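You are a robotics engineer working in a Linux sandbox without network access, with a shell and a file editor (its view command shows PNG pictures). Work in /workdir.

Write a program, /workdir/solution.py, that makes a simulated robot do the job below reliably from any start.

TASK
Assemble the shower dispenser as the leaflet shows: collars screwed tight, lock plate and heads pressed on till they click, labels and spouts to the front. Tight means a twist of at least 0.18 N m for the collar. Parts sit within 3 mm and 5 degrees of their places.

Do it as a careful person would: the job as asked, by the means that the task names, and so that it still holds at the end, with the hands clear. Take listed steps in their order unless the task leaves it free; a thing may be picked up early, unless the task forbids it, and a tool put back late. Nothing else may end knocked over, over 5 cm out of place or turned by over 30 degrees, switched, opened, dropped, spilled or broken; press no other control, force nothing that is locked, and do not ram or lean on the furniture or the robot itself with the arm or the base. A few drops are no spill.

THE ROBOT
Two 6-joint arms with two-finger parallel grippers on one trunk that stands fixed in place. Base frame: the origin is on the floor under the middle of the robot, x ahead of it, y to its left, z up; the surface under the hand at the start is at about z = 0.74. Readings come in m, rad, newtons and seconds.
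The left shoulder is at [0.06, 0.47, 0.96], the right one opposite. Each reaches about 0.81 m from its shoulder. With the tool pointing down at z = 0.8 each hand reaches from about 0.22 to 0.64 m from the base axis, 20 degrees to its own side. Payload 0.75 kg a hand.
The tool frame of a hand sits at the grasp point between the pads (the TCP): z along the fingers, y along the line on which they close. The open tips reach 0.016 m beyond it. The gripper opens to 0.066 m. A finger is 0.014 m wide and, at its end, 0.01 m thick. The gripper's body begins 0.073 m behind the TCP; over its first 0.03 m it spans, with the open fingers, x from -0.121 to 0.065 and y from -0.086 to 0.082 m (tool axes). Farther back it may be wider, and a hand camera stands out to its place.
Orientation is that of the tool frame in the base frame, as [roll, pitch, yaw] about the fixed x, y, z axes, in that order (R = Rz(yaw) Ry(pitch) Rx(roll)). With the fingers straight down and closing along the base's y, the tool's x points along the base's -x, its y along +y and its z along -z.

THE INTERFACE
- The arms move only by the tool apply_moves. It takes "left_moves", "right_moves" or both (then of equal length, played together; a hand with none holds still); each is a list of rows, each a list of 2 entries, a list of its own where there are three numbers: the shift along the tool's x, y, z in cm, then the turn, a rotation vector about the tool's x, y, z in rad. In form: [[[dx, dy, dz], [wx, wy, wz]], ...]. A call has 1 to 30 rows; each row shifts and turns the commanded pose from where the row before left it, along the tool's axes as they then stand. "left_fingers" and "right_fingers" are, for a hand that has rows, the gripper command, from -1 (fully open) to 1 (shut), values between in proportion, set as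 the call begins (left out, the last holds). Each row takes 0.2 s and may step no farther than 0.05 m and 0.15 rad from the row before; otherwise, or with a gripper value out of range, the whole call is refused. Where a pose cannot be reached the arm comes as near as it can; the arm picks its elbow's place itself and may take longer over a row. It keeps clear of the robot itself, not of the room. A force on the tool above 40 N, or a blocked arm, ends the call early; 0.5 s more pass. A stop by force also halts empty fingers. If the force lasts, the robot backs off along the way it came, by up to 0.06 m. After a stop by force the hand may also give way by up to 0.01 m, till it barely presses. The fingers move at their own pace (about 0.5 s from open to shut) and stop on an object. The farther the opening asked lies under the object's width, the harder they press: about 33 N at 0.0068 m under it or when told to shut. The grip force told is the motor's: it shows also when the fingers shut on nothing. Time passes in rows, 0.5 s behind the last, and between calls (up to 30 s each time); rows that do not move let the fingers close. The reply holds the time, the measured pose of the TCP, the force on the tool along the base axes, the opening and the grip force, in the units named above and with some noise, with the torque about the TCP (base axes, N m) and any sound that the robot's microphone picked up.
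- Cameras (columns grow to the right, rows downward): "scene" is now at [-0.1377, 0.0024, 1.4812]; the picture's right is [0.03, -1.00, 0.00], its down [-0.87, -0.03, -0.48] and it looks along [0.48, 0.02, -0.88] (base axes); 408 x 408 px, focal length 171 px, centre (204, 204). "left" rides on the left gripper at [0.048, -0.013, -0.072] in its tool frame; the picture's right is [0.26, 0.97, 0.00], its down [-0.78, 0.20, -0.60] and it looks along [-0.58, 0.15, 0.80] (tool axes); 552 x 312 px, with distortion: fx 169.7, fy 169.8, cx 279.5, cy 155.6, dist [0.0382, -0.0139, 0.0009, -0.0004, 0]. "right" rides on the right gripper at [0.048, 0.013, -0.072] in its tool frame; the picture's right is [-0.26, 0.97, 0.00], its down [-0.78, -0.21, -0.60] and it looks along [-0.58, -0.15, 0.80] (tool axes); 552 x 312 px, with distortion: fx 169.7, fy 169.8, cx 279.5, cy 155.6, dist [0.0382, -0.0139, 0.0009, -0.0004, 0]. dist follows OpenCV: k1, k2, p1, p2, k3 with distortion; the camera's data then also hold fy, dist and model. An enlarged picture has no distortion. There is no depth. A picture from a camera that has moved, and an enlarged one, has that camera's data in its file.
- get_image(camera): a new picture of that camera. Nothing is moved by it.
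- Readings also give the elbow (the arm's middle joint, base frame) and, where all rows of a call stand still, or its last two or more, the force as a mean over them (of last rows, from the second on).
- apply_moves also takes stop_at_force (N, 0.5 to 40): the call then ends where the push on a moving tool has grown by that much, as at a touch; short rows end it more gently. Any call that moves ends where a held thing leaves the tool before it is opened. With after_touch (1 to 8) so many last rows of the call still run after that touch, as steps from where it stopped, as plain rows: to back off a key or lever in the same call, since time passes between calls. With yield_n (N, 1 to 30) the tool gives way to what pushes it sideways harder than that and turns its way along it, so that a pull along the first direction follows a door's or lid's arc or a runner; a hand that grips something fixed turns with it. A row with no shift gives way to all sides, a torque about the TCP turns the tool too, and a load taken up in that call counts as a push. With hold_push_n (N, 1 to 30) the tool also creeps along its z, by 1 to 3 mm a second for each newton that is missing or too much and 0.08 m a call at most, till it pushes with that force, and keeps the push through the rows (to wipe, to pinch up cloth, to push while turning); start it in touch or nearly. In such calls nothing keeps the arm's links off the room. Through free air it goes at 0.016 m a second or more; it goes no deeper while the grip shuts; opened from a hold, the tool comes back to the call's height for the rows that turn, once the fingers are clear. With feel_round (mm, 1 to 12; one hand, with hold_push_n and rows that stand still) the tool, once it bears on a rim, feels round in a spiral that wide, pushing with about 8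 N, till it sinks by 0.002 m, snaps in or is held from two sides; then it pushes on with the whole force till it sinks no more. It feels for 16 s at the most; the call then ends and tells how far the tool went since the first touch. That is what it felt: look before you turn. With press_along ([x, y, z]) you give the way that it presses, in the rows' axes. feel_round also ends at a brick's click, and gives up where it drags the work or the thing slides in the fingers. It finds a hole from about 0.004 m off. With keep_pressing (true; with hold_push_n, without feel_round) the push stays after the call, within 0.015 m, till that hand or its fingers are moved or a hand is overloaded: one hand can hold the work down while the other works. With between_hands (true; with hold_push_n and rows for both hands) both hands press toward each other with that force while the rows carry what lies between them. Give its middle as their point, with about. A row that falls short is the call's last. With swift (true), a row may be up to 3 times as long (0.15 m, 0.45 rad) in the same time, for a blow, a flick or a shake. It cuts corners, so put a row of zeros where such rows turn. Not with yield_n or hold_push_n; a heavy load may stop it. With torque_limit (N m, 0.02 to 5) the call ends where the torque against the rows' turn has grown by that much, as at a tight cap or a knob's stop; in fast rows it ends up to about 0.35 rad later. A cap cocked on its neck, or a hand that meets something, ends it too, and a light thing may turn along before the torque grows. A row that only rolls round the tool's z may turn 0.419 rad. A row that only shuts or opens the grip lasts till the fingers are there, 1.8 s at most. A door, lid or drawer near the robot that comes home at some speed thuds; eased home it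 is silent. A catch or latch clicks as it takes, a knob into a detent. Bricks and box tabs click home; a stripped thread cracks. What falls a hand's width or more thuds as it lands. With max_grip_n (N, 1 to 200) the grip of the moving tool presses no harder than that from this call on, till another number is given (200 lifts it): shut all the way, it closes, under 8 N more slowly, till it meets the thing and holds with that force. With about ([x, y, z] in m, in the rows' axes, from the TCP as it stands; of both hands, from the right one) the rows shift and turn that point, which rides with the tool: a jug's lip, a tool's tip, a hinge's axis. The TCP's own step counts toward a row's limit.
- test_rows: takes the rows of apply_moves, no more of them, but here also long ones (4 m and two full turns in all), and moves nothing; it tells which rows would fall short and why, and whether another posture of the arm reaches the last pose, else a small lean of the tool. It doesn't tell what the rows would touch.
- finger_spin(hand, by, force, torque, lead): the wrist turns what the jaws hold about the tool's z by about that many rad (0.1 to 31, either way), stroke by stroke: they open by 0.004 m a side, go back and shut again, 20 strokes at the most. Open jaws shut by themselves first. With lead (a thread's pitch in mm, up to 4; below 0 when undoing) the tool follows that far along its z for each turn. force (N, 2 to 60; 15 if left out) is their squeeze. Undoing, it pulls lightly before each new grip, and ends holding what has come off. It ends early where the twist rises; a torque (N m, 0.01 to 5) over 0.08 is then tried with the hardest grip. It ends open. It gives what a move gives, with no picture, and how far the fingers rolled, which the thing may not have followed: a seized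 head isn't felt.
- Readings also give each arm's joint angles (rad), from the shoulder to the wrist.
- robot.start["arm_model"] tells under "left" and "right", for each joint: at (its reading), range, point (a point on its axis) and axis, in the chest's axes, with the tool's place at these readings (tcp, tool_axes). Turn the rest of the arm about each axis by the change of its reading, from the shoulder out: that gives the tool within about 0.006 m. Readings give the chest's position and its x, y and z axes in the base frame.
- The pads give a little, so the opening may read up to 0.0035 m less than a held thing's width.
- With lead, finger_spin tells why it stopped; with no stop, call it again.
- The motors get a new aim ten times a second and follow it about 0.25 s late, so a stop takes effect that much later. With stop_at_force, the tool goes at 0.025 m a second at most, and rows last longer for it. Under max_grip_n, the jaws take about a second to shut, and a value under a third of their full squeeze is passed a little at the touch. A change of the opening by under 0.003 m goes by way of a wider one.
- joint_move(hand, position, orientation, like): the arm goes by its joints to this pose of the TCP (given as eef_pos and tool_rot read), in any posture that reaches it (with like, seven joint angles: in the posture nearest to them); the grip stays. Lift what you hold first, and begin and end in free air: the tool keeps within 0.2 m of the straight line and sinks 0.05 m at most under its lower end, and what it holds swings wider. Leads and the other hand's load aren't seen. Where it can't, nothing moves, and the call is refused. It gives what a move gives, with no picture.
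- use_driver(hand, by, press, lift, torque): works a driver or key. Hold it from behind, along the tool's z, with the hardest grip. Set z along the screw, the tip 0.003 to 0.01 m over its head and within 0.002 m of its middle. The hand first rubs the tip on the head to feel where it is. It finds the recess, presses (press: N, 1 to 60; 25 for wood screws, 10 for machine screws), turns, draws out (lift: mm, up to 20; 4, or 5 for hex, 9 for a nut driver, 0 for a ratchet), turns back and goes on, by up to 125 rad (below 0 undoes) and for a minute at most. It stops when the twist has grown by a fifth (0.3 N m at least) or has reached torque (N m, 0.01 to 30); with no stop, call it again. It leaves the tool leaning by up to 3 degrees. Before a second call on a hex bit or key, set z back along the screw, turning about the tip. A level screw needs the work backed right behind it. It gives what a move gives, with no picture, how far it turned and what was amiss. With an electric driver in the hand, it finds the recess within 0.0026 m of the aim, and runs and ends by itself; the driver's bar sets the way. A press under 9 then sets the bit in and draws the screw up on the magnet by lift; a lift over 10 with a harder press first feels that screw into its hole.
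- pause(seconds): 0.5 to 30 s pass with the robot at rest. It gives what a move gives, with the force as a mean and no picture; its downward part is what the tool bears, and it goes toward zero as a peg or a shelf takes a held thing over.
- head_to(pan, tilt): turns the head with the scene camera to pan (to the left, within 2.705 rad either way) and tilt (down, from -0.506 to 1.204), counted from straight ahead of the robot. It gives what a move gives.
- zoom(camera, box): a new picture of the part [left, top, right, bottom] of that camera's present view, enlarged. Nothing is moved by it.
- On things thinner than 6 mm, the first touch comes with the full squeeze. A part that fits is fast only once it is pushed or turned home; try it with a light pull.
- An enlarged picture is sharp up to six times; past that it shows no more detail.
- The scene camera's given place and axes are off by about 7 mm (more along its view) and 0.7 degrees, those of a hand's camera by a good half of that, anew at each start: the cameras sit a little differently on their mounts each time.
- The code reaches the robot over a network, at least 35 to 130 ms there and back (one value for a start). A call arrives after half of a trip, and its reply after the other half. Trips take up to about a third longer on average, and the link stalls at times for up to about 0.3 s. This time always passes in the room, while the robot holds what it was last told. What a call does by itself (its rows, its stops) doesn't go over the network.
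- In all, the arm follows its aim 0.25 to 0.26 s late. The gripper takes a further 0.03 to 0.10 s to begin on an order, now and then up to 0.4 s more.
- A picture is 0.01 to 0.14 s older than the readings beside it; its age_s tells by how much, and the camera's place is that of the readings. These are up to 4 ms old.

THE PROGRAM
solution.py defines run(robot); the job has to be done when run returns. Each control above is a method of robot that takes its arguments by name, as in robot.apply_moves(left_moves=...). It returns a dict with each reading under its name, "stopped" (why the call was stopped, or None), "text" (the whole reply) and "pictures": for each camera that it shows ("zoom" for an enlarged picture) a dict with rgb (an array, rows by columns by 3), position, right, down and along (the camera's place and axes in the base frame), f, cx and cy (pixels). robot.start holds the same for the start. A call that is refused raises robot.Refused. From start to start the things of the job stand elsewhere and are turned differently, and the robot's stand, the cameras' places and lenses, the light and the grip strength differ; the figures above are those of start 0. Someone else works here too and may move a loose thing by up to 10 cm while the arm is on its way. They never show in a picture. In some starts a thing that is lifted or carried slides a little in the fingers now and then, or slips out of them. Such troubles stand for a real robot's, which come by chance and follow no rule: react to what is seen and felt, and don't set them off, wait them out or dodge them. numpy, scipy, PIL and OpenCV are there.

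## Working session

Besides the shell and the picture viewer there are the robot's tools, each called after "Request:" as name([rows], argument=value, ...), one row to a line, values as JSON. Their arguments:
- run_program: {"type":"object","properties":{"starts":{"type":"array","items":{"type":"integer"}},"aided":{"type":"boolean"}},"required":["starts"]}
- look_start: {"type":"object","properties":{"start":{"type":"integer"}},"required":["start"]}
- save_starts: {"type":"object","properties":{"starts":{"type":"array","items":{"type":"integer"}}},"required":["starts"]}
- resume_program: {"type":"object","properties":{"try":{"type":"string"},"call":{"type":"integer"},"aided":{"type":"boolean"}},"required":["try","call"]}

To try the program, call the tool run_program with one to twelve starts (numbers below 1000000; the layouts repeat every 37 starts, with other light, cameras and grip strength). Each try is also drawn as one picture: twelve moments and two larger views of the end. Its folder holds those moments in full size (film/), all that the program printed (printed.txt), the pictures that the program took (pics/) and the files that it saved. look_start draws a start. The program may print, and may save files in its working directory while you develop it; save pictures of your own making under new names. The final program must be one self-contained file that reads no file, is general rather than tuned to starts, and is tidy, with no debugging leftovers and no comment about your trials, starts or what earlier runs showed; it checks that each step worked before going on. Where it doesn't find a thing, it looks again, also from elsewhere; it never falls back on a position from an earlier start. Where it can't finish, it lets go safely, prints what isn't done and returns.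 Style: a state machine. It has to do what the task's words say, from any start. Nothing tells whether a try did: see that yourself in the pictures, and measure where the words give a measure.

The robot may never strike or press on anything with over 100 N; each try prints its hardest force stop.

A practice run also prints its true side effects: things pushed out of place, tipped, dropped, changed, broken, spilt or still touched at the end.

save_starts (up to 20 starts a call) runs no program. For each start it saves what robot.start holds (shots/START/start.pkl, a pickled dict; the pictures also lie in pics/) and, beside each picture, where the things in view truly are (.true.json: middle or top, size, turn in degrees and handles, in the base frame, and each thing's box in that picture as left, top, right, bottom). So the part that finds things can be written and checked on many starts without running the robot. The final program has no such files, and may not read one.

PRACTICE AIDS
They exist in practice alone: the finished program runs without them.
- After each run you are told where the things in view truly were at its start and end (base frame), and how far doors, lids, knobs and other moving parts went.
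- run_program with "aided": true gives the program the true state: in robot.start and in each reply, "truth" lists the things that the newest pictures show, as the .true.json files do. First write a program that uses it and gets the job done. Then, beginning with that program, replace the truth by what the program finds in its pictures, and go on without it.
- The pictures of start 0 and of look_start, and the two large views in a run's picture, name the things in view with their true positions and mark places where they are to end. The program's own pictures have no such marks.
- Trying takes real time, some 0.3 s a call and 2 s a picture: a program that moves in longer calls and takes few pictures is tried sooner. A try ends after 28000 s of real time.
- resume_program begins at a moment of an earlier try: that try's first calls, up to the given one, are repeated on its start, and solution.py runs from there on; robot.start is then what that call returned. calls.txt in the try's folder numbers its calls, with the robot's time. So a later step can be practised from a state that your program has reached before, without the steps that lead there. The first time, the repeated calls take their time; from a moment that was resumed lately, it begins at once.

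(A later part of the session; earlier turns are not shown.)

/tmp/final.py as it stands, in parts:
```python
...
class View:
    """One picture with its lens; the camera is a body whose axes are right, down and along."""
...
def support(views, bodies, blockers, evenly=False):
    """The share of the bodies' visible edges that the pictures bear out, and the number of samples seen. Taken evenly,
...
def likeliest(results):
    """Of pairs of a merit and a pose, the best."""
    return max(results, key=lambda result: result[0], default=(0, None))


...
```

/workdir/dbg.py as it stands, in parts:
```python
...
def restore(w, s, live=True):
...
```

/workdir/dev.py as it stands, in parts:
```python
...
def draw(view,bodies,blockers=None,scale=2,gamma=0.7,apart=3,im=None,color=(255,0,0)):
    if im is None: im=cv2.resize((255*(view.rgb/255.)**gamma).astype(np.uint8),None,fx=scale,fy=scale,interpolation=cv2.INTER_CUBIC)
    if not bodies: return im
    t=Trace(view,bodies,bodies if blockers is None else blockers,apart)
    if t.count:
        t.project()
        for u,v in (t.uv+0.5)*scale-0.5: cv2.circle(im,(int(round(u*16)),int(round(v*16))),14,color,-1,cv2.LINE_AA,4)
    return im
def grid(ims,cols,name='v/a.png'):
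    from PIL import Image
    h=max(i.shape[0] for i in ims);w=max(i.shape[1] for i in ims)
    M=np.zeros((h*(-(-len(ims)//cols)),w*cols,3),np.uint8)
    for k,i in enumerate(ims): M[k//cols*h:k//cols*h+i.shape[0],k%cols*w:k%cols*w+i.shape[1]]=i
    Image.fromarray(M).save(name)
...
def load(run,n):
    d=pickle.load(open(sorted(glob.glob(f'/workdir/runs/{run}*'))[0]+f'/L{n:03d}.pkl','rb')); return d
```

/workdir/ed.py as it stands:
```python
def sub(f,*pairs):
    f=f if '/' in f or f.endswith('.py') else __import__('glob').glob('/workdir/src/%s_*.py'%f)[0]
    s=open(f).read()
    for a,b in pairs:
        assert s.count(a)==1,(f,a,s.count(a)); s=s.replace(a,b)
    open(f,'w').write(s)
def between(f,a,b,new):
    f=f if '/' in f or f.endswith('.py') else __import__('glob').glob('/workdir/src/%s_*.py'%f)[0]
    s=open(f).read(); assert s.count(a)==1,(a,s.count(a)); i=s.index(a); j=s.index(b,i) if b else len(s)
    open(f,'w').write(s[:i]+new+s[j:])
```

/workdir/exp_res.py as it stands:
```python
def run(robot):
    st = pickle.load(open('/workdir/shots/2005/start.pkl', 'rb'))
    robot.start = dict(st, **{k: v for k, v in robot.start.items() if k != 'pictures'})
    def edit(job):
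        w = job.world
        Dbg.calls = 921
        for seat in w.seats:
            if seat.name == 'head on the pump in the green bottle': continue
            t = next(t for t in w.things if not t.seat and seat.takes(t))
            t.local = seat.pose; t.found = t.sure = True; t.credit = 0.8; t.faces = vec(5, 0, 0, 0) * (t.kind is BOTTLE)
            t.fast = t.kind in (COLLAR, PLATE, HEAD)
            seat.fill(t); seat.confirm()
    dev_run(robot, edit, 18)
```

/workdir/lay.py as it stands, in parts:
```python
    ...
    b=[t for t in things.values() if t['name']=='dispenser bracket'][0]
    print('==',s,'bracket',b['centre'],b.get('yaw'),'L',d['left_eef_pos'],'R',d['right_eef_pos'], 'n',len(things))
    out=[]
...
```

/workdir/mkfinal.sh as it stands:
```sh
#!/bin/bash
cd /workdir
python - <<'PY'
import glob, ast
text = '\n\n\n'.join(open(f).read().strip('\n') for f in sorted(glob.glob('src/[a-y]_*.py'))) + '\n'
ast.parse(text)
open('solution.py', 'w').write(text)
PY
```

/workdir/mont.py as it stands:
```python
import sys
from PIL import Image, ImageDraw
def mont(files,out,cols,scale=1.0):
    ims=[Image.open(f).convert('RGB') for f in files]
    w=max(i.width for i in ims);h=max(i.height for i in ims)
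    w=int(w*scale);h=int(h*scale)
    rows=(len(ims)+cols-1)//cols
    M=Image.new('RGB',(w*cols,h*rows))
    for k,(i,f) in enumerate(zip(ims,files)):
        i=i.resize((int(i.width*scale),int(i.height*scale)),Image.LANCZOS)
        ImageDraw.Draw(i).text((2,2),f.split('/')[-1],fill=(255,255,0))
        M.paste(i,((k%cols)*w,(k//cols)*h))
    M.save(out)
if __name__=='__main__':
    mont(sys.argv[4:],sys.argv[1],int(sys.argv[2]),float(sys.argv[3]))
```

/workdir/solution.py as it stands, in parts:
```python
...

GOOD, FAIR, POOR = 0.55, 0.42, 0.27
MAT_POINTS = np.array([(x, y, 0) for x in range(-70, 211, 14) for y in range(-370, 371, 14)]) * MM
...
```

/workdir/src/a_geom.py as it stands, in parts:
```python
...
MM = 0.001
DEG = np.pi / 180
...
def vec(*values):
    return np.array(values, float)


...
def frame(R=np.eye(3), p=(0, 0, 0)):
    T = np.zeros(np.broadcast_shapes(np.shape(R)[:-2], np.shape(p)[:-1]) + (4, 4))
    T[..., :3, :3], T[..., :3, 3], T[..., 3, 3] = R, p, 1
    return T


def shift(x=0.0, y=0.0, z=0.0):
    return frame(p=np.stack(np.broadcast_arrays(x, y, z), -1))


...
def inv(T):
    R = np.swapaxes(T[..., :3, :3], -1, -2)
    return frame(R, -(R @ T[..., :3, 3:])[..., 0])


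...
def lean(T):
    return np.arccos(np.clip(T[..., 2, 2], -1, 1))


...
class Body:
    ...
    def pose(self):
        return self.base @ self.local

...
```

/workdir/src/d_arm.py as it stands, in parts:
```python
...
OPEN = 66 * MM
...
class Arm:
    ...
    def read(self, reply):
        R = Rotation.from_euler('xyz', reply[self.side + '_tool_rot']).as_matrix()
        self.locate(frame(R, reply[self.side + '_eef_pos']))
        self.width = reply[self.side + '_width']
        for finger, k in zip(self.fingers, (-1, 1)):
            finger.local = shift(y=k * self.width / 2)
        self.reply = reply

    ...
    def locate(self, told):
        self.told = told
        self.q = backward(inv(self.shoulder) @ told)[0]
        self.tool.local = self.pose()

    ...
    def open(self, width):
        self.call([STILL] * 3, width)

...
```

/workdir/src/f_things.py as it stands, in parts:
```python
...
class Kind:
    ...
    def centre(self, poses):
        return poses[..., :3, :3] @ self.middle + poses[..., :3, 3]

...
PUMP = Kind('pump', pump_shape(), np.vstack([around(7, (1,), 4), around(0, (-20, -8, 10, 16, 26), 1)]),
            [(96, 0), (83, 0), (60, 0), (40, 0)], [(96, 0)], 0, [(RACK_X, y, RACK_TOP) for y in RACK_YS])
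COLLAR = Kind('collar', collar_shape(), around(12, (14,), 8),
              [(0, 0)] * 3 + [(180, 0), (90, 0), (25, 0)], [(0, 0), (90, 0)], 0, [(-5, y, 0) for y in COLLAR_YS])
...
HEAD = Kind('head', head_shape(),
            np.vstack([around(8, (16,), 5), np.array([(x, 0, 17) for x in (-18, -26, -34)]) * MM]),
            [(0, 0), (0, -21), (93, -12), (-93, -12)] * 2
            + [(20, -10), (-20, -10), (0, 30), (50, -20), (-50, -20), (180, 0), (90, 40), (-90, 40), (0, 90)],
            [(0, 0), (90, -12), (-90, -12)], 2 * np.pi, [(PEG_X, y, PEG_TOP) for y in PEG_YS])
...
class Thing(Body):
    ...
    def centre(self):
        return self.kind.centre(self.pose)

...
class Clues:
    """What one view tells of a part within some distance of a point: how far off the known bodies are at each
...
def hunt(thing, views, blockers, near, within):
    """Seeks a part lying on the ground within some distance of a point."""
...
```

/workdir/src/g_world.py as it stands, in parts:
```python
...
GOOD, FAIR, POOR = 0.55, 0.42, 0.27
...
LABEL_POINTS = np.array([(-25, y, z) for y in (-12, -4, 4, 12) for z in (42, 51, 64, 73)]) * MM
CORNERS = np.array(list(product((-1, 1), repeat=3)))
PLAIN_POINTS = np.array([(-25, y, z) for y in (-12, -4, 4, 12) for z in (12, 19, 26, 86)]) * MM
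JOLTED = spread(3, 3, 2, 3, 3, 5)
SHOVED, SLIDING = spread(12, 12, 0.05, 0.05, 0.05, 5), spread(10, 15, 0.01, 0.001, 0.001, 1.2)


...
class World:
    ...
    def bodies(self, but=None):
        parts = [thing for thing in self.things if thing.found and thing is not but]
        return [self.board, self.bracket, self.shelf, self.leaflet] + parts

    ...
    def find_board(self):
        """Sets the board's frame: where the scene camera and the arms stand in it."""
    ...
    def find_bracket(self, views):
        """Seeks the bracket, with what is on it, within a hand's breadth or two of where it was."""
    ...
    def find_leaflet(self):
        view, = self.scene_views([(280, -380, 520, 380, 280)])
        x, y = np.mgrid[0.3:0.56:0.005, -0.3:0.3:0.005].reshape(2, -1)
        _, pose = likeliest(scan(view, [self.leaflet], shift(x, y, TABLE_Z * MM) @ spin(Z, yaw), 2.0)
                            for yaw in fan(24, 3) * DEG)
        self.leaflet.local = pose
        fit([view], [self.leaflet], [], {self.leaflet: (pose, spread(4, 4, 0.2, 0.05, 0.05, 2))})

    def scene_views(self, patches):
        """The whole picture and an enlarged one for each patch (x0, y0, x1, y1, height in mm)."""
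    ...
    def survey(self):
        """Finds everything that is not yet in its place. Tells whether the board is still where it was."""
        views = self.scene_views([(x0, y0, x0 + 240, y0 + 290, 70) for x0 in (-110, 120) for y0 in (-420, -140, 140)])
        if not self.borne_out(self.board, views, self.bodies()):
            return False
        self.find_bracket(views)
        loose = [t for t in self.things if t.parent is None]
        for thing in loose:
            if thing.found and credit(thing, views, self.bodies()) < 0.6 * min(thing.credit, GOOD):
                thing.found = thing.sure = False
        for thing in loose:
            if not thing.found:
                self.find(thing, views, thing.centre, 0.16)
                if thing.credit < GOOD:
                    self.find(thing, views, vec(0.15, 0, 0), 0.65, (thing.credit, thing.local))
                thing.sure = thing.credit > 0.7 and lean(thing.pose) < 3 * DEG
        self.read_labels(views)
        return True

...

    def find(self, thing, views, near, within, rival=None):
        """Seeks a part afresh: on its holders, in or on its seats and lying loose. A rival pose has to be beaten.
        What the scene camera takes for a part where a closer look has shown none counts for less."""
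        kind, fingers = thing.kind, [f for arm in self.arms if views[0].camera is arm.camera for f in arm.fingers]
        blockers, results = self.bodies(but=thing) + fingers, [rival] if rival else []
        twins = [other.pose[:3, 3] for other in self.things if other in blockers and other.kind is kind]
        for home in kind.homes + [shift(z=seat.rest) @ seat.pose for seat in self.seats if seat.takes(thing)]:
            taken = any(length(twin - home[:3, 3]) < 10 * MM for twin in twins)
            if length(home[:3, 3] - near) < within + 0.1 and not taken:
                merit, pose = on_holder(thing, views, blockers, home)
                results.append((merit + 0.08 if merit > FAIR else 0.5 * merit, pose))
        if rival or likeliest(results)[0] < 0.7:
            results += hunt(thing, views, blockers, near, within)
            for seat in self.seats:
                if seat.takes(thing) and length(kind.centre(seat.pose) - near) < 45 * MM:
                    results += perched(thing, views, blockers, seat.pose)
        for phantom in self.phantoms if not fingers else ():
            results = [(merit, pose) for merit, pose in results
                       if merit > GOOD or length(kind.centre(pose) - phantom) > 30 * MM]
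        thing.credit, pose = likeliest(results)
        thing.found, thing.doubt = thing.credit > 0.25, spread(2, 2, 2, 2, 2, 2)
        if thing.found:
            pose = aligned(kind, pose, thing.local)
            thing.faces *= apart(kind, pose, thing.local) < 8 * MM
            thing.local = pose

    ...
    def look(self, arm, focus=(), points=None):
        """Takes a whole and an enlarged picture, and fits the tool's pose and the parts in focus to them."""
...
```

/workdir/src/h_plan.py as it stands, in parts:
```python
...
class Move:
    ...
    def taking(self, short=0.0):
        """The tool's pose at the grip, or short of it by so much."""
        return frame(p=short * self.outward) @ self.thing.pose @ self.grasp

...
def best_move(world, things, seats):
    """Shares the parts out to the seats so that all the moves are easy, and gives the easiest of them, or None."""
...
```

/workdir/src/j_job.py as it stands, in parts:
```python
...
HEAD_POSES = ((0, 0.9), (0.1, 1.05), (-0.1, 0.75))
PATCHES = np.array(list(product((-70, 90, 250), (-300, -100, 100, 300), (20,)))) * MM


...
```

```bash
cd /workdir && cat ov.py; cat t55.py; grep "head cr" runs/042_start2005/log.txt | sed 's/  */ /g; s/\[ /[/g' | head -22
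```

```text
# ov.py run:n:pic ... -> overlays with current models (refit)
exec(open('dev.py').read())
import re
src=open('dbg.py').read()
exec(src[src.index('def frames'):src.index('_view = View')])
ST=pickle.load(open('shots/1/start.pkl','rb'))
def scene(run,n):
    d=load(run,n); w=World(Replay(ST,d['pics'])); restore(w,d['after'],False)
    arm=w.arms[d['side']=='right']; views=[View(p,arm.camera) for p in d['pics']]
    return d,w,arm,views
if __name__=='__main__':
    ims=[]
    for a in sys.argv[1:]:
        run,n,k=a.split(':'); d,w,arm,views=scene(run,int(n)); v=views[int(k)]
        bl=[b for b in w.bodies()+arm.fingers if b is not w.leaflet]
        ims+= [draw(v,[],scale=1.7),draw(v,bl,bl,scale=1.7,apart=5)]
    grid(ims,2)
exec(open('ov.py').read().split("if __name__")[0])
ims=[]
for a in sys.argv[1:]:
    run,n=a.split(':'); d,w,arm,views=scene(run,int(n)); v=views[0]; bl=w.bodies()+arm.fingers
    print(a,'board',support([v],[w.board],bl),'bracket',support([v],[b for b in bl if b.rides(w.bracket)],bl))
    bl=[b for b in bl if b is not w.leaflet]; ims+=[draw(v,[],scale=1.5),draw(v,bl,bl,scale=1.5,apart=5)]
grid(ims,2)
[933 1180s] False False head cr 0.16 c[146.1 -275. 22.2] yaw 0.0 lean 0.0 
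[1013 1296s] True False head cr 0.70 c[-66.8 -180.3 10.9] yaw -124.4 lean 93.2 
[1018 1318s] head cr 0.71 c[-68.7 -173.4 4.8] yaw -124.3 lean 95.1 
[1023 1336s] head cr 0.76 c[-64.4 -180. 7.5] yaw -123.1 lean 95.5 
[1028 1355s] head cr 0.37 c[-64.4 -179.9 7.6] yaw -123.1 lean 94.5 
[1038 1363s] True False head cr 0.69 c[-65.6 -179.8 9.4] yaw -124.4 lean 93.7 
[1043 1382s] head cr 0.76 c[-66. -179.4 9.3] yaw -124.1 lean 94.9 
[1047 1386s] head cr 0.82 c[-65.9 -179.2 9.1] yaw -124.1 lean 94.9 
[1054 1396s] head cr 0.76 c[-53.7 -346.5 40.3] yaw -119.6 lean 90.6 inhand [-0.6 9.8 11.3 -0.4 -57.3 -0.4]
[1058 1398s] head cr 0.71 c[-60.3 -340.3 33.6] yaw -120.0 lean 89.8 inhand [-0.6 9.7 11.4 -0.4 -57.3 -0.6]
[1065 1406s] head cr 0.75 c[-57.6 -339.9 6.7] yaw -118.3 lean 95.9 
[1068 1410s] head cr 0.67 c[-57.9 -339.7 6.6] yaw -118.8 lean 95.8 
[1072 1418s] head cr 0.80 c[-58.1 -340.4 6.6] yaw -118.7 lean 95.6 
[1075 1423s] head cr 0.77 c[-58.4 -339.5 8.8] yaw -118.3 lean 94.8 
[1080 1442s] head cr 0.68 c[-58.7 -340.7 9.4] yaw -118.8 lean 94.7 
[1084 1446s] head cr 0.66 c[-59.2 -340.7 9.4] yaw -119.0 lean 95.3 
[1094 1460s] head cr 0.68 c[-58.5 -301. 35.1] yaw -159.7 lean 0.4 inhand [13.3 -14.8 19.7 -49.8 0.2 -28.4]
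[1097 1462s] head cr 0.73 c[-60.2 -290.6 34.4] yaw -160.1 lean 0.3 inhand [13.2 -14.9 20. -49.9 0.2 -28.2]
[1105 1470s] head cr 0.16 c[-58.2 -282.6 10.1] yaw -156.9 lean 0.3 
[1107 1470s] head cr 0.76 c[-58.8 -286.5 7.3] yaw -161.7 lean 21.3 
[1112 1490s] head cr 0.77 c[-60. -284.9 7.6] yaw -161.8 lean 21.5 
[1116 1493s] head cr 0.80 c[-59.6 -284.8 7. ] yaw -161.7 lean 20.3 
```

```bash
cd /workdir && ls runs/042_start2005/pics | grep png | sort -n | head -60 | tr '\n' ' '; python - <<'EOF'
import pickle, numpy as np
from PIL import Image, ImageDraw
ims=[]
for n in range(1,19):
    d=pickle.load(open('runs/042_start2005/L%03d.pkl'%n,'rb'))
    im=Image.fromarray(np.asarray(d['pics'][-1]['rgb'],np.uint8)).resize((441,250)); ImageDraw.Draw(im).text((3,3),'L%d'%n,fill=(255,255,0)); ims.append(im)
M=Image.new('RGB',(441*3,250*6))
for k,i in enumerate(ims): M.paste(i,(k%3*441,k//3*250))
M.save('v/a.png')
EOF
```

```text
981_scene.png 982_zoom.png 983_scene.png 984_zoom.png 985_scene.png 986_zoom.png 987_zoom.png 988_zoom.png 989_zoom.png 990_zoom.png 991_zoom.png 995_right.png 996_zoom.png 997_right.png 1000_right.png 1001_zoom.png 1003_right.png 1004_zoom.png 1006_right.png 1007_zoom.png 1010_right.png 1011_zoom.png 1014_right.png 1015_zoom.png 1018_right.png 1019_zoom.png 1022_right.png 1023_zoom.png 1026_right.png 1027_zoom.png 1029_right.png 1030_zoom.png 1034_right.png 1035_zoom.png 1043_left.png 1044_zoom.png 1045_left.png 1048_left.png 1049_zoom.png 1052_left.png 1053_zoom.png 1056_left.png 1057_zoom.png 1062_scene.png 1063_zoom.png 1064_scene.png 1065_zoom.png 1066_scene.png 1067_zoom.png 1068_zoom.png 1069_zoom.png 1070_zoom.png 1071_zoom.png 1072_zoom.png 1076_right.png 1077_zoom.png 1081_right.png 1082_zoom.png 1086_right.png 1087_zoom.png 
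```

View /workdir/v/a.png

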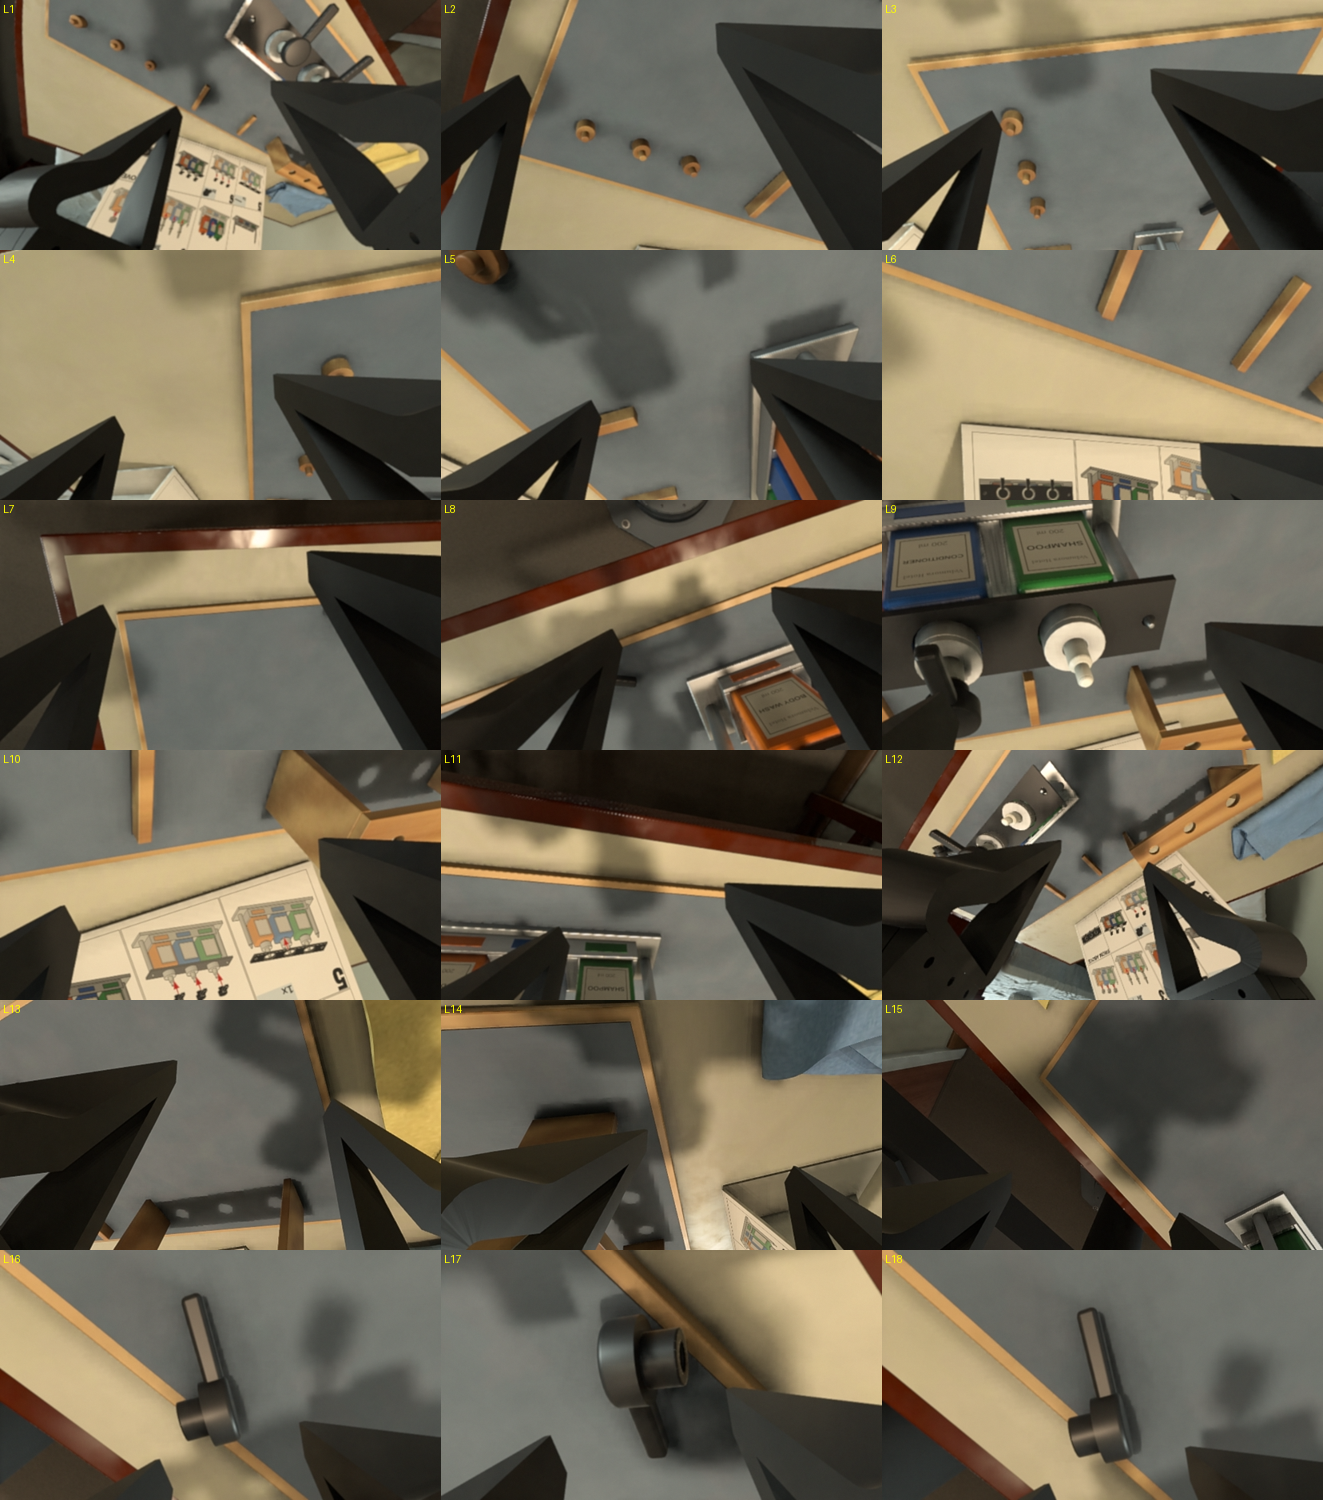

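```bash
cd /workdir && P=runs/042_start2005/pics; Q=runs/040_start2005/pics; python mont.py v/a.png 3 1.0 $P/986_zoom.png $P/1067_zoom.png $Q/979_zoom.png; cat dev.py | head -60; cat $Q/988_zoom.json; echo; cat $Q/987_right.json
```

```text
import glob,pickle,time,sys,os
for f in sorted(glob.glob('/workdir/src/[a-y]_*.py')): exec(compile(open(f).read(),f,'exec'))
np.set_printoptions(precision=2,suppress=True,linewidth=180)
U=np.repeat([1e3,1/DEG],3)
def draw(view,bodies,blockers=None,scale=2,gamma=0.7,apart=3,im=None,color=(255,0,0)):
    if im is None: im=cv2.resize((255*(view.rgb/255.)**gamma).astype(np.uint8),None,fx=scale,fy=scale,interpolation=cv2.INTER_CUBIC)
    if not bodies: return im
    t=Trace(view,bodies,bodies if blockers is None else blockers,apart)
    if t.count:
        t.project()
        for u,v in (t.uv+0.5)*scale-0.5: cv2.circle(im,(int(round(u*16)),int(round(v*16))),14,color,-1,cv2.LINE_AA,4)
    return im
def grid(ims,cols,name='v/a.png'):
    from PIL import Image
    h=max(i.shape[0] for i in ims);w=max(i.shape[1] for i in ims)
    M=np.zeros((h*(-(-len(ims)//cols)),w*cols,3),np.uint8)
    for k,i in enumerate(ims): M[k//cols*h:k//cols*h+i.shape[0],k%cols*w:k%cols*w+i.shape[1]]=i
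    Image.fromarray(M).save(name)
SURVEY=[f'runs/012_start{s}' for s in(37,38,39,40)]+[f'runs/013_start{s}' for s in(43,45,46,48,52,54,55,58,61,64,65,70)]
def schur(views,bodies,blockers,priors,variants,reach=.4,scale_b=.15):
    """variants: list of dict old_shape->new_shape (1e-3 step). returns A,b on params"""
    n=6*len(priors); m=len(variants); A=np.zeros((n+m,n+m)); b=np.zeros(n+m)
    if n:
        A[:n,:n]=block_diag(*[np.linalg.inv(c) for _,c in priors.values()])
        b[:n]=A[:n,:n]@np.concatenate([offset(body.local,p) for body,(p,_) in priors.items()])
    for tr in trace_all(views,bodies,blockers):
        tr.project(); scale=length(tr.pull)*MM; window=np.clip(reach*(scale+1.5),1.3,9)
        off,clear=tr.view.find_edges(tr.uv,tr.normal,window); w=clear/(1+(2*off/window)**2)**2
        w/=.4**2+np.bincount(tr.edge,w)[tr.edge]*(.2**2+(scale_b*scale)**2)
        cols=[]
        for var in variants:
            old=[x.shape for x in bodies]
            if not any(s in var for s in old): cols.append(np.zeros(tr.count)); continue
            for x in bodies: x.shape=var.get(x.shape,x.shape)
            cols.append(np.sum((tr.points()[0]-tr.P)*tr.pull,1)/1e-2)
            for x,s in zip(bodies,old): x.shape=s
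        J=np.hstack([tr.jacobian(x) for x in priors]+[np.array(cols).T]); A+=J.T@(J*w[:,None]); b+=J.T@(w*off)
    if not n: return A,b
    K=np.linalg.solve(A[:n,:n],A[:n,n:]).T
    return A[n:,n:]-K@A[:n,n:],b[n:]-K@b[:n]
class Replay:
    """serves saved pictures; zooms are cut from the best saved picture"""
    def __init__(self,start,pics): self.start=start; self.pics=pics
    def get_image(self,camera): return {'pictures':{camera:self.pics[0]}}
    def zoom(self,camera,box):
        w=View(self.pics[0],Body()); W,H=w.size.astype(int); k=W/(box[2]-box[0])
        p=dict(self.pics[0]); p.pop('dist',None); p.pop('fy',None); p['f']=w.f[0]*k; p['cx']=(p['cx']-box[0])*k; p['cy']=(p['cy']-box[1])*k
        z=View(p,Body()); v,u=np.mgrid[:H,:W]; rays=z.rays(np.c_[u.ravel(),v.ravel()]); out=np.zeros((H*W,3),np.uint8)
        for q in sorted(self.pics,key=lambda q:q['f']):
            s=View(q,Body()); uv=s.pixels(rays); ok=s.holds(uv,0); out[ok]=sample(s.rgb,uv)[ok]
        p['rgb']=out.reshape(H,W,3); return {'pictures':{'zoom':p}}
NAME={'green':'shampoo bottle','blue':'conditioner bottle','orange':'body wash bottle'}
TRUE={'pump':'pump','collar':'collar','head':'pump head','plate':'lock plate','leaflet':'leaflet'}
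def against(th,truth,B):
    c=[t for t in truth if t['name']==(NAME[th.colour] if th.kind is BOTTLE else TRUE[th.kind.name])]
    if not c: return None
    tr=min(c,key=lambda t:length(th.centre+B-t['centre']))
    return (th.centre+B-tr['centre'])*1e3,round(lean(th.pose)/DEG),tr['tilt'],round(wrap(heading(th.pose)-(tr['yaw']+90)*DEG,th.kind.period or 1e-3)/DEG),tr
def load(run,n):
    d=pickle.load(open(sorted(glob.glob(f'/workdir/runs/{run}*'))[0]+f'/L{n:03d}.pkl','rb')); return d
{"position": [0.3228, -0.3107, 0.8879], "right": [-0.76, 0.6328, 0.1486], "down": [0.5695, 0.5382, 0.6212], "along": [0.3132, 0.5568, -0.7694], "f": 654.5, "cx": 255.0, "cy": 394.2, "age_s": 0.019}
{"position": [0.3228, -0.3107, 0.888], "right": [-0.76, 0.6327, 0.1485], "down": [0.5694, 0.5383, 0.6212], "along": [0.3132, 0.5568, -0.7694], "f": 169.7, "cx": 279.5, "cy": 155.6, "fy": 169.8, "dist": [0.0382, -0.0139, 0.0009, -0.0004, 0], "model": "radial", "age_s": 0.05}
```

View /workdir/v/a.png

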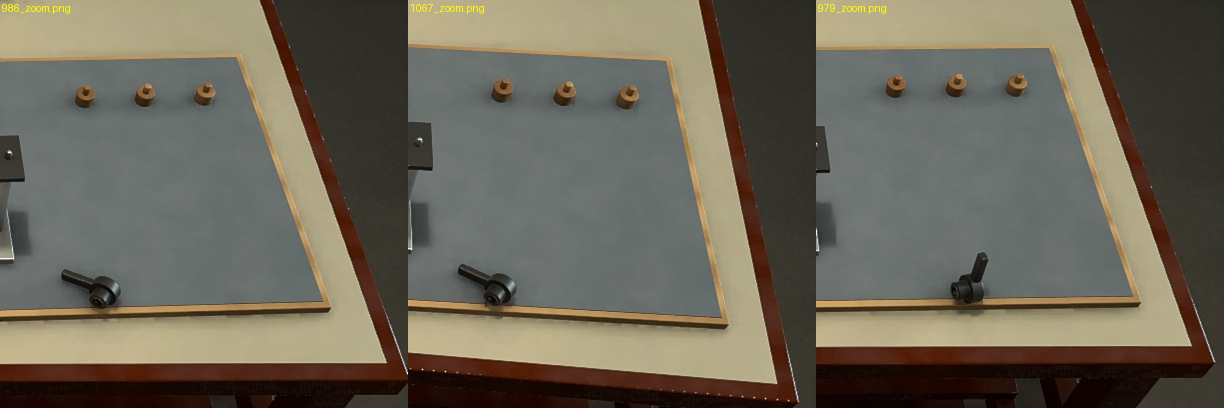

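```bash
cd /workdir && cat > t58.py <<'EOF'
exec(open('ov.py').read().split("if __name__")[0])
import json
from PIL import Image
def pic(run,name):
    p=json.load(open(f'runs/{run}/pics/{name}.json')); p['rgb']=np.array(Image.open(f'runs/{run}/pics/{name}.png').convert('RGB')); return p
class Seq:
    def __init__(s,pics): s.start=pickle.load(open('shots/2005/start.pkl','rb')); s.pics=pics; s.k=0
    def nxt(s): s.k+=1; return s.pics[s.k-1]
    def get_image(s,camera): return {'pictures':{camera:s.nxt()}}
    def zoom(s,camera,box): return {'pictures':{'zoom':s.nxt()}}
def setup(run,first):
    pics=[pic(run,'%d_scene'%first)]+[pic(run,'%d_zoom'%(first+k)) for k in range(1,7)]
    w=World(Seq(pics)); restore(w,load('042_start2005',1)['before'],False)
    views=w.scene_views([(x0, y0, x0 + 240, y0 + 290, 70) for x0 in (-110, 120) for y0 in (-420, -140, 140)])
    w.find_bracket(views)
    return w,views,next(t for t in w.things if t.parent is None)
if __name__=='__main__':
  for run,first in (('040_start2005',978),('042_start2005',985)):
    w,views,t=setup(run,first); print(run,'board',support(views,[w.board],w.bodies()))
    for near,within in ((vec(-0.06,-0.22,0.01),0.16),(vec(0.15,0,0),0.65)):
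        for k in range(5):
            t.found=False; t0=time.time(); w.find(t,views,near,within); print('  ',within,'%.2f'%t.credit,t.centre*1e3,round(lean(t.pose)/DEG),'nose z %.2f'%-t.pose[2,0],'%.1fs'%(time.time()-t0))
    print([len(Clues(v,t,w.bodies(but=t),vec(0.15,0,0),0.65).rays) for v in views])
EOF
python t58.py
```

```text
040_start2005 board (np.float64(0.8959797463468308), 1995)
   0.16 0.69 [ -64.43 -245.14   10.02] 46 nose z -0.14 0.8s
   0.16 0.70 [ -64.19 -245.29    9.61] 44 nose z -0.14 0.6s
   0.16 0.49 [ -72.2  -249.12   24.5 ] 82 nose z 0.98 0.6s
   0.16 0.42 [ -66.92 -246.04   10.9 ] 22 nose z -0.13 0.6s
   0.16 0.46 [ -67.59 -244.82   11.27] 15 nose z 0.02 0.6s
   0.65 0.06 [ -67.59 -244.82   11.27] 15 nose z 0.02 1.0s
   0.65 0.09 [ -67.59 -244.82   11.27] 15 nose z 0.02 0.9s
   0.65 0.35 [267.34 390.92  11.96] 40 nose z 0.64 1.0s
   0.65 0.06 [267.34 390.92  11.96] 40 nose z 0.64 0.9s
   0.65 0.06 [267.34 390.92  11.96] 40 nose z 0.64 0.9s
[1962, 935, 1211, 1531, 346, 1175]
042_start2005 board (np.float64(0.8228256629995205), 2025)
   0.16 0.73 [ -66.85 -179.04    9.5 ] 94 nose z -0.19 0.7s
   0.16 0.52 [ -66.24 -181.65    8.34] 17 nose z -0.27 0.7s
   0.16 0.73 [ -66.84 -179.04    9.49] 94 nose z -0.19 0.6s
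   0.16 0.72 [ -68.36 -178.4    11.8 ] 93 nose z -0.21 0.6s
   0.16 0.75 [ -66.77 -179.1     9.37] 93 nose z -0.20 0.7s
   0.65 0.08 [ -66.77 -179.1     9.37] 93 nose z -0.20 1.1s
   0.65 0.08 [ -66.77 -179.1     9.37] 93 nose z -0.20 1.0s
   0.65 0.08 [ -66.77 -179.1     9.37] 93 nose z -0.20 1.0s
   0.65 0.08 [ -66.77 -179.1     9.37] 93 nose z -0.20 0.9s
   0.65 0.08 [ -66.77 -179.1     9.37] 93 nose z -0.20 0.9s
[1682, 957, 1225, 1498, 371, 1196]
```

```bash
cd /workdir && cat > t59.py <<'EOF'
exec(open('t58.py').read().split("if __name__")[0])
run='040_start2005'
w,views,t=setup(run,978); arm=w.arms[1]
st=w.robot.start; R=Rotation.from_euler('xyz', st['right_tool_rot']).as_matrix()
nominal=inv(frame(R,st['right_eef_pos']))@View(st['pictures']['right'],None).told
w.find(t,views,vec(-0.06,-0.22,0.01),0.16); guess=t.local; ims=[]
for n in (987,1006,1008,1027,1043,1087,1003,1021):
    pics=[pic(run,'%d_right'%n),pic(run,'%d_zoom'%(n+1))]
    arm.mountings=[]; arm.locate(View(pics[0],None).told@inv(nominal)); arm.width=OPEN
    for f,k in zip(arm.fingers,(-1,1)): f.local=shift(y=k*OPEN/2)
    w.robot.pics,w.robot.k=pics,0; t.found=False
    try: hv=w.look(arm,points=t.centre[None])
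    except Trouble as e: print(n,e); continue
    out=[]
    for k in range(4):
        t.found=False; t.local=guess; w.find(t,hv,vec(-0.065,-0.245,0.01),0.13); out.append('%.2f nose %.2f'%(t.credit,-t.pose[2,0]))
    print(n,out,t.centre*1e3)
    if t.credit>0.6 and -t.pose[2,0]>0.8: good=t.local
    ims.append(draw(hv[1],[t],[t]+arm.fingers,scale=1))
grid(ims,3)
t.local=good; t.found=t.sure=True
t0=time.time(); m=best_move(w,[t],w.steps[-1][:1]); print(m and (m.cost,m.arm.side,m.width,getattr(m.seat,'name','stage'),m.taking()[:3,2],lean(m.seat.pose)/DEG),time.time()-t0)
EOF
python t59.py
```

```text
Traceback (most recent call last):
  File "/workdir/t59.py", line 1, in <module>
    exec(open('t58.py').read().split("if __name__")[0])
    ~~~~^^^^^^^^^^^^^^^^^^^^^^^^^^^^^^^^^^^^^^^^^^^^^^^
  File "<string>", line 1
    exec(open('ov.py').read().split("
                                    ^
SyntaxError: unterminated string literal (detected at line 1)
```

View /workdir/v/a.png

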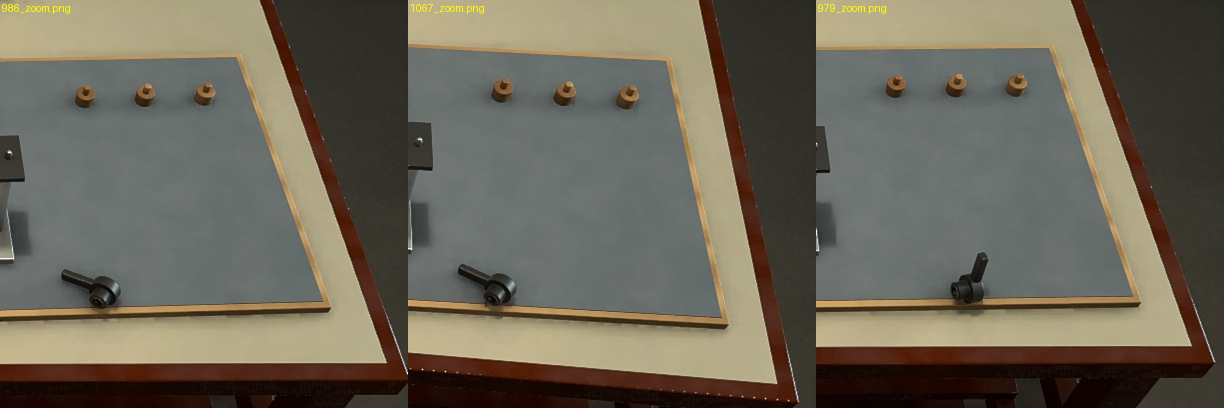

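```bash
cd /workdir && sed -i '1s/.*/exec(open("t58.py").read().split("\\nif __name__")[0])/' t59.py && python t59.py
```

```text
987 ['0.55 nose 1.00', '0.51 nose 0.99', '0.78 nose 0.98', '0.29 nose 0.99'] [ -77.95 -244.78   26.26]
1006 ['0.32 nose -0.30', '0.31 nose -0.30', '0.72 nose 0.98', '0.73 nose 0.98'] [ -75.48 -238.48   26.55]
1008 ['0.79 nose 0.98', '0.41 nose 0.97', '0.40 nose 0.58', '0.30 nose -0.32'] [ -75.32 -232.45    7.96]
1027 ['0.47 nose 0.98', '0.32 nose 0.94', '0.69 nose 0.98', '0.71 nose 0.98'] [ -74.84 -236.25   27.49]
1043 ['0.77 nose 0.99', '0.28 nose 0.52', '0.51 nose 1.00', '0.46 nose -0.38'] [ -90.97 -240.09    6.04]
1087 ['0.71 nose 0.99', '0.49 nose -0.25', '0.57 nose 1.00', '0.47 nose -0.04'] [ -76.54 -250.29    8.93]
1003 ['0.73 nose 0.98', '0.72 nose 0.99', '0.55 nose -0.01', '0.72 nose 0.99'] [ -75.69 -236.6    24.76]
1021 ['0.19 nose -0.14', '0.24 nose -0.14', '0.22 nose -0.14', '0.26 nose 0.97'] [ -77.86 -244.06   24.45]
(np.float64(7.622863081736831), 'right', np.float64(0.0081), 'stage', array([-0.28,  0.71, -0.64]), np.float64(0.0)) 10.133855104446411
```

```bash
cd /workdir && python - <<'EOF'
from ed import *
sub('j', ("""PATCHES = np.array(list(product((-70, 90, 250), (-300, -100, 100, 300), (20,)))) * MM
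""", ""))
sub('g', ("""CORNERS = np.array(list(product((-1, 1), repeat=3)))
PLAIN_POINTS = np.array([(-25, y, z) for y in (-12, -4, 4, 12) for z in (12, 19, 26, 86)]) * MM
""", """PLAIN_POINTS = np.array([(-25, y, z) for y in (-12, -4, 4, 12) for z in (12, 19, 26, 86)]) * MM
CORNERS = np.array(list(product((-1, 1), repeat=3)))
PATCHES = np.array(list(product((-70, 90, 250), (-300, -100, 100, 300), (20,)))) * MM
"""),
("""self.find(thing, views, vec(0.15, 0, 0), 0.65, (thing.credit, thing.local))""",
 """self.find(thing, views, vec(0.15, 0, 0), 0.65, (thing.credit, thing.local), PATCHES)"""),
('''    def find(self, thing, views, near, within, rival=None):
        """Seeks a part afresh: on its holders, in or on its seats and lying loose. A rival pose has to be beaten.
        What the scene camera takes for a part where a closer look has shown none counts for less."""''',
 '''    def find(self, thing, views, near, within, rival=None, patches=()):
        """Seeks a part afresh: on its holders, in or on its seats and lying loose; then, as a small part gets lost in
        a wide search, patch by patch. A rival pose has to be beaten. What the scene camera takes for a part where a
        closer look has shown none counts for less."""'''),
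("""        for phantom in self.phantoms if not fingers else ():
""", """        for patch in patches:
            if likeliest(results)[0] < FAIR:
                results += [result for result in hunt(thing, views, blockers, patch, 0.14) if result[0] > GOOD]
        for phantom in self.phantoms if not fingers else ():
"""))
EOF
cat > t60.py <<'EOF'
exec(open("t58.py").read().split("\nif __name__")[0])
if 'a' in sys.argv[1]:
  for run,first in (('040_start2005',978),('042_start2005',985)):
    w,views,t=setup(run,first)
    for k in range(4):
        t.found=False; t0=time.time(); w.find(t,views,vec(0.15,0,0),0.65,(0.1,t.local),PATCHES); print(run,'%.2f'%t.credit,t.centre*1e3,round(lean(t.pose)/DEG),'%.1fs'%(time.time()-t0),flush=True)
for s in sys.argv[2:]:
    run='040_start'+s
    names=sorted((f[:-4] for f in os.listdir(f'runs/{run}/pics') if f.endswith('.png') and not f.startswith('000')),key=lambda n:int(n.split('_')[0]))[:14]
    w=World(Seq([pic(run,n) for n in names])); w.find_board(); w.find_leaflet()
    kept=[]; sv=w.scene_views; w.scene_views=lambda p:(kept.append(sv(p)),kept[-1])[1]
    t0=time.time(); w.survey(); views=kept[0]
    print(s,'survey %.0fs'%(time.time()-t0),' '.join('%.2f'%t.credit for t in w.things),flush=True)
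    for kind,colour in ((HEAD,'black'),(COLLAR,'white'),(PUMP,'white')):
        g=Thing(kind,colour); r=likeliest([r for p in PATCHES for r in hunt(g,views,w.bodies(),p,0.14)])
        print('    ghost',kind.name,'%.2f'%r[0],kind.centre(r[1])*1e3,flush=True)
EOF
(timeout 500 python t60.py a 2001 2005 2006 2007 2009 > o1.txt 2>&1 &) ; timeout 500 python t60.py b 2010 2013 2014 2015 2016 2017 2023 > o2.txt 2>&1; sleep 5; cat o1.txt o2.txt
```

```text
040_start2005 0.65 [ -74.21 -239.39   24.92] 93 3.1s
040_start2005 0.65 [ -64.71 -244.84   10.39] 49 2.4s
040_start2005 0.70 [ -64.71 -244.94   10.53] 47 2.7s
040_start2005 0.63 [ -74.85 -239.16   25.7 ] 93 2.7s
042_start2005 0.74 [ -66.34 -179.25    8.74] 94 3.3s
042_start2005 0.67 [ -69.36 -177.76   13.37] 98 2.7s
042_start2005 0.69 [ -67.77 -178.56   10.92] 95 2.1s
042_start2005 0.72 [ -71.42 -177.39   16.11] 25 2.8s
2001 survey 8s 0.50 0.88 0.88 0.95 0.81 0.76 0.76 0.83 0.81 0.78 0.76 0.72 0.71
    ghost head 0.38 [142.87 156.69  25.5 ]
    ghost collar 0.58 [204.31 167.35  16.53]
    ghost pump 0.13 [-54.04  90.58  50.69]
2005 survey 9s 0.83 0.79 0.90 0.91 0.79 0.73 0.71 0.84 0.79 0.75 0.75 0.69 0.59
    ghost head 0.38 [ 129.42 -125.56   15.08]
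    ghost collar 0.59 [204.94 170.21  16.74]
    ghost pump 0.38 [209.95 284.77  18.66]
2006 survey 7s 0.90 0.76 0.91 0.96 0.80 0.72 0.71 0.87 0.85 0.75 0.79 0.73 0.69
    ghost head 0.31 [ 117.7  -223.6    19.52]
    ghost collar 0.37 [203.33 190.25  16.67]
    ghost pump 0.13 [308.04 227.2    0.58]
2007 survey 9s 0.84 0.82 0.81 0.89 0.83 0.80 0.77 0.83 0.79 0.76 0.82 0.75 0.73
    ghost head 0.37 [ 117.39 -278.31   23.01]
    ghost collar 0.51 [215.14 132.71  16.9 ]
    ghost pump 0.22 [-33.77 -95.99  47.86]
2009 survey 19s 0.87 0.77 0.77 0.95 0.83 0.78 0.69 0.85 0.82 0.79 0.80 0.70 0.66
    ghost head 0.37 [133.97  65.46  11.99]
    ghost collar 0.29 [326.38  34.87   6.95]
    ghost pump 0.19 [ -18.91 -103.27   33.45]
2010 survey 8s 0.85 0.86 0.88 0.95 0.79 0.76 0.76 0.85 0.76 0.75 0.81 0.81 0.64
    ghost head 0.41 [ 116.95 -272.22   20.32]
    ghost collar 0.34 [200.48 207.89  16.46]
    ghost pump 0.13 [ -34.04 -102.47   46.05]
2013 survey 8s 0.76 0.77 0.86 0.93 0.78 0.77 0.74 0.86 0.84 0.83 0.77 0.74 0.69
    ghost head 0.37 [ 117.42 -280.7    19.95]
    ghost collar 0.43 [195.77 129.19  16.85]
    ghost pump 0.09 [-55.99  86.41  51.66]
2014 survey 13s 0.89 0.87 0.85 0.93 0.75 0.75 0.74 0.82 0.82 0.75 0.81 0.79 0.56
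    ghost head 0.29 [134.29   9.97   9.32]
    ghost collar 0.33 [-105.61   63.85    1.63]
    ghost pump 0.14 [183.68 111.23  48.44]
2015 survey 9s 0.83 0.90 0.87 0.96 0.79 0.77 0.72 0.86 0.79 0.79 0.78 0.72 0.68
    ghost head 0.35 [ 118.72 -213.14   20.01]
    ghost collar 0.44 [290.31 170.29   6.24]
    ghost pump 0.28 [265.25 146.22   2.97]
2016 survey 8s 0.87 0.84 0.74 0.96 0.81 0.75 0.73 0.90 0.87 0.87 0.71 0.71 0.71
    ghost head 0.29 [ 132.65 -127.8    12.03]
    ghost collar 0.38 [252.44 170.12   5.91]
    ghost pump 0.18 [ 6.45 91.03 46.55]
2017 survey 7s 0.81 0.82 0.81 0.93 0.78 0.73 0.71 0.85 0.81 0.79 0.79 0.74 0.71
    ghost head 0.40 [130.27  66.33  13.01]
    ghost collar 0.57 [195.53 179.32  16.7 ]
    ghost pump 0.22 [211.93 216.09  11.71]
2023 survey 5s 0.86 0.78 0.87 0.98 0.80 0.79 0.73 0.86 0.81 0.79 0.81 0.78 0.73
    ghost head 0.26 [135.86   9.74   9.91]
    ghost collar 0.20 [295.28 185.86   7.21]
    ghost pump 0.18 [262.25 173.62  37.95]
```

```bash
cd /workdir && python - <<'EOF'
from ed import *
sub('g', ("""        for patch in patches:
            if likeliest(results)[0] < FAIR:
                results += [result for result in hunt(thing, views, blockers, patch, 0.14) if result[0] > GOOD]
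""", """        for patch in patches if likeliest(results)[0] < FAIR else ():
            results += [result for result in hunt(thing, views, blockers, patch, 0.14) if result[0] > 1.13 * GOOD]
"""))
EOF
timeout 300 python t60.py a; grep -n "def likeliest" -A4 src/*.py; ./mkfinal.sh; awk 'length>120' solution.py | wc -l; diff bak/s13final/solution.py solution.py; mkdir -p bak/s14 && cp src/* solution.py bak/s14/
```

```text
040_start2005 0.65 [ -74.21 -239.39   24.92] 93 8.1s
040_start2005 0.64 [ -74.54 -239.35   24.97] 92 7.5s
040_start2005 0.65 [ -74.87 -239.14   25.86] 93 7.9s
040_start2005 0.10 [ -74.87 -239.14   25.86] 93 7.5s
042_start2005 0.73 [ -68.12 -178.54   11.42] 92 8.0s
042_start2005 0.71 [ -71.19 -177.46   15.76] 25 7.6s
042_start2005 0.75 [ -67.61 -178.75   10.64] 93 7.6s
042_start2005 0.63 [ -69.35 -177.98   13.81] 12 7.7s
src/b_view.py:219:def likeliest(results):
src/b_view.py-220-    """Of pairs of a merit and a pose, the best."""
src/b_view.py-221-    return max(results, key=lambda result: result[0], default=(0, None))
src/b_view.py-222-
src/b_view.py-223-
0
1002c1002
<             + [(20, -10), (-20, -10), (0, 30), (50, -20), (-50, -20), (180, 0)],
---
>             + [(20, -10), (-20, -10), (0, 30), (50, -20), (-50, -20), (180, 0), (90, 40), (-90, 40), (0, 90)],
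1291d1290
< CORNERS = np.array(list(product((-1, 1), repeat=3)))
1292a1292,1293
> CORNERS = np.array(list(product((-1, 1), repeat=3)))
> PATCHES = np.array(list(product((-70, 90, 250), (-300, -100, 100, 300), (20,)))) * MM
1498c1499
<                     self.find(thing, views, vec(0.15, 0, 0), 0.65, (thing.credit, thing.local))
---
>                     self.find(thing, views, vec(0.15, 0, 0), 0.65, (thing.credit, thing.local), PATCHES)
1505,1507c1506,1509
<     def find(self, thing, views, near, within, rival=None):
<         """Seeks a part afresh: on its holders, in or on its seats and lying loose. A rival pose has to be beaten.
<         What the scene camera takes for a part where a closer look has shown none counts for less."""
---
>     def find(self, thing, views, near, within, rival=None, patches=()):
>         """Seeks a part afresh: on its holders, in or on its seats and lying loose; then, as a small part gets lost in
>         a wide search, patch by patch. A rival pose has to be beaten. What the scene camera takes for a part where a
>         closer look has shown none counts for less."""
1520a1523,1524
>         for patch in patches if likeliest(results)[0] < FAIR else ():
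>             results += [result for result in hunt(thing, views, blockers, patch, 0.14) if result[0] > 1.13 * GOOD]
2442d2445
< PATCHES = np.array(list(product((-70, 90, 250), (-300, -100, 100, 300), (20,)))) * MM
```

```bash
cd /workdir && grep -n "CLEAR" src/*.py; python - <<'EOF'
from ed import *
sub('g', ("GOOD, FAIR, POOR = 0.55, 0.42, 0.27", "CLEAR, GOOD, FAIR, POOR = 0.62, 0.55, 0.42, 0.27"), ("result[0] > 1.13 * GOOD]", "result[0] > CLEAR]"))
EOF
./mkfinal.sh && python -c "import solution" && awk 'length>120' solution.py | wc -l && cp src/* solution.py bak/s14/ && md5sum solution.py && timeout 100 python t60.py b 2001 | head -1
```

```text
0
000c2dc45944994d38ac3ca34a4261e7  solution.py
2001 survey 6s 0.56 0.88 0.89 0.95 0.79 0.76 0.76 0.83 0.82 0.79 0.75 0.72 0.71Traceback (most recent call last):
  File "/workdir/t60.py", line 16, in <module>
    print('    ghost',kind.name,'%.2f'%r[0],kind.centre(r[1])*1e3,flush=True)
    ~~~~~^^^^^^^^^^^^^^^^^^^^^^^^^^^^^^^^^^^^^^^^^^^^^^^^^^^^^^^^^^^^^^^^^^^^
BrokenPipeError: [Errno 32] Broken pipe
Exception ignored on flushing sys.stdout:
BrokenPipeError: [Errno 32] Broken pipe
```

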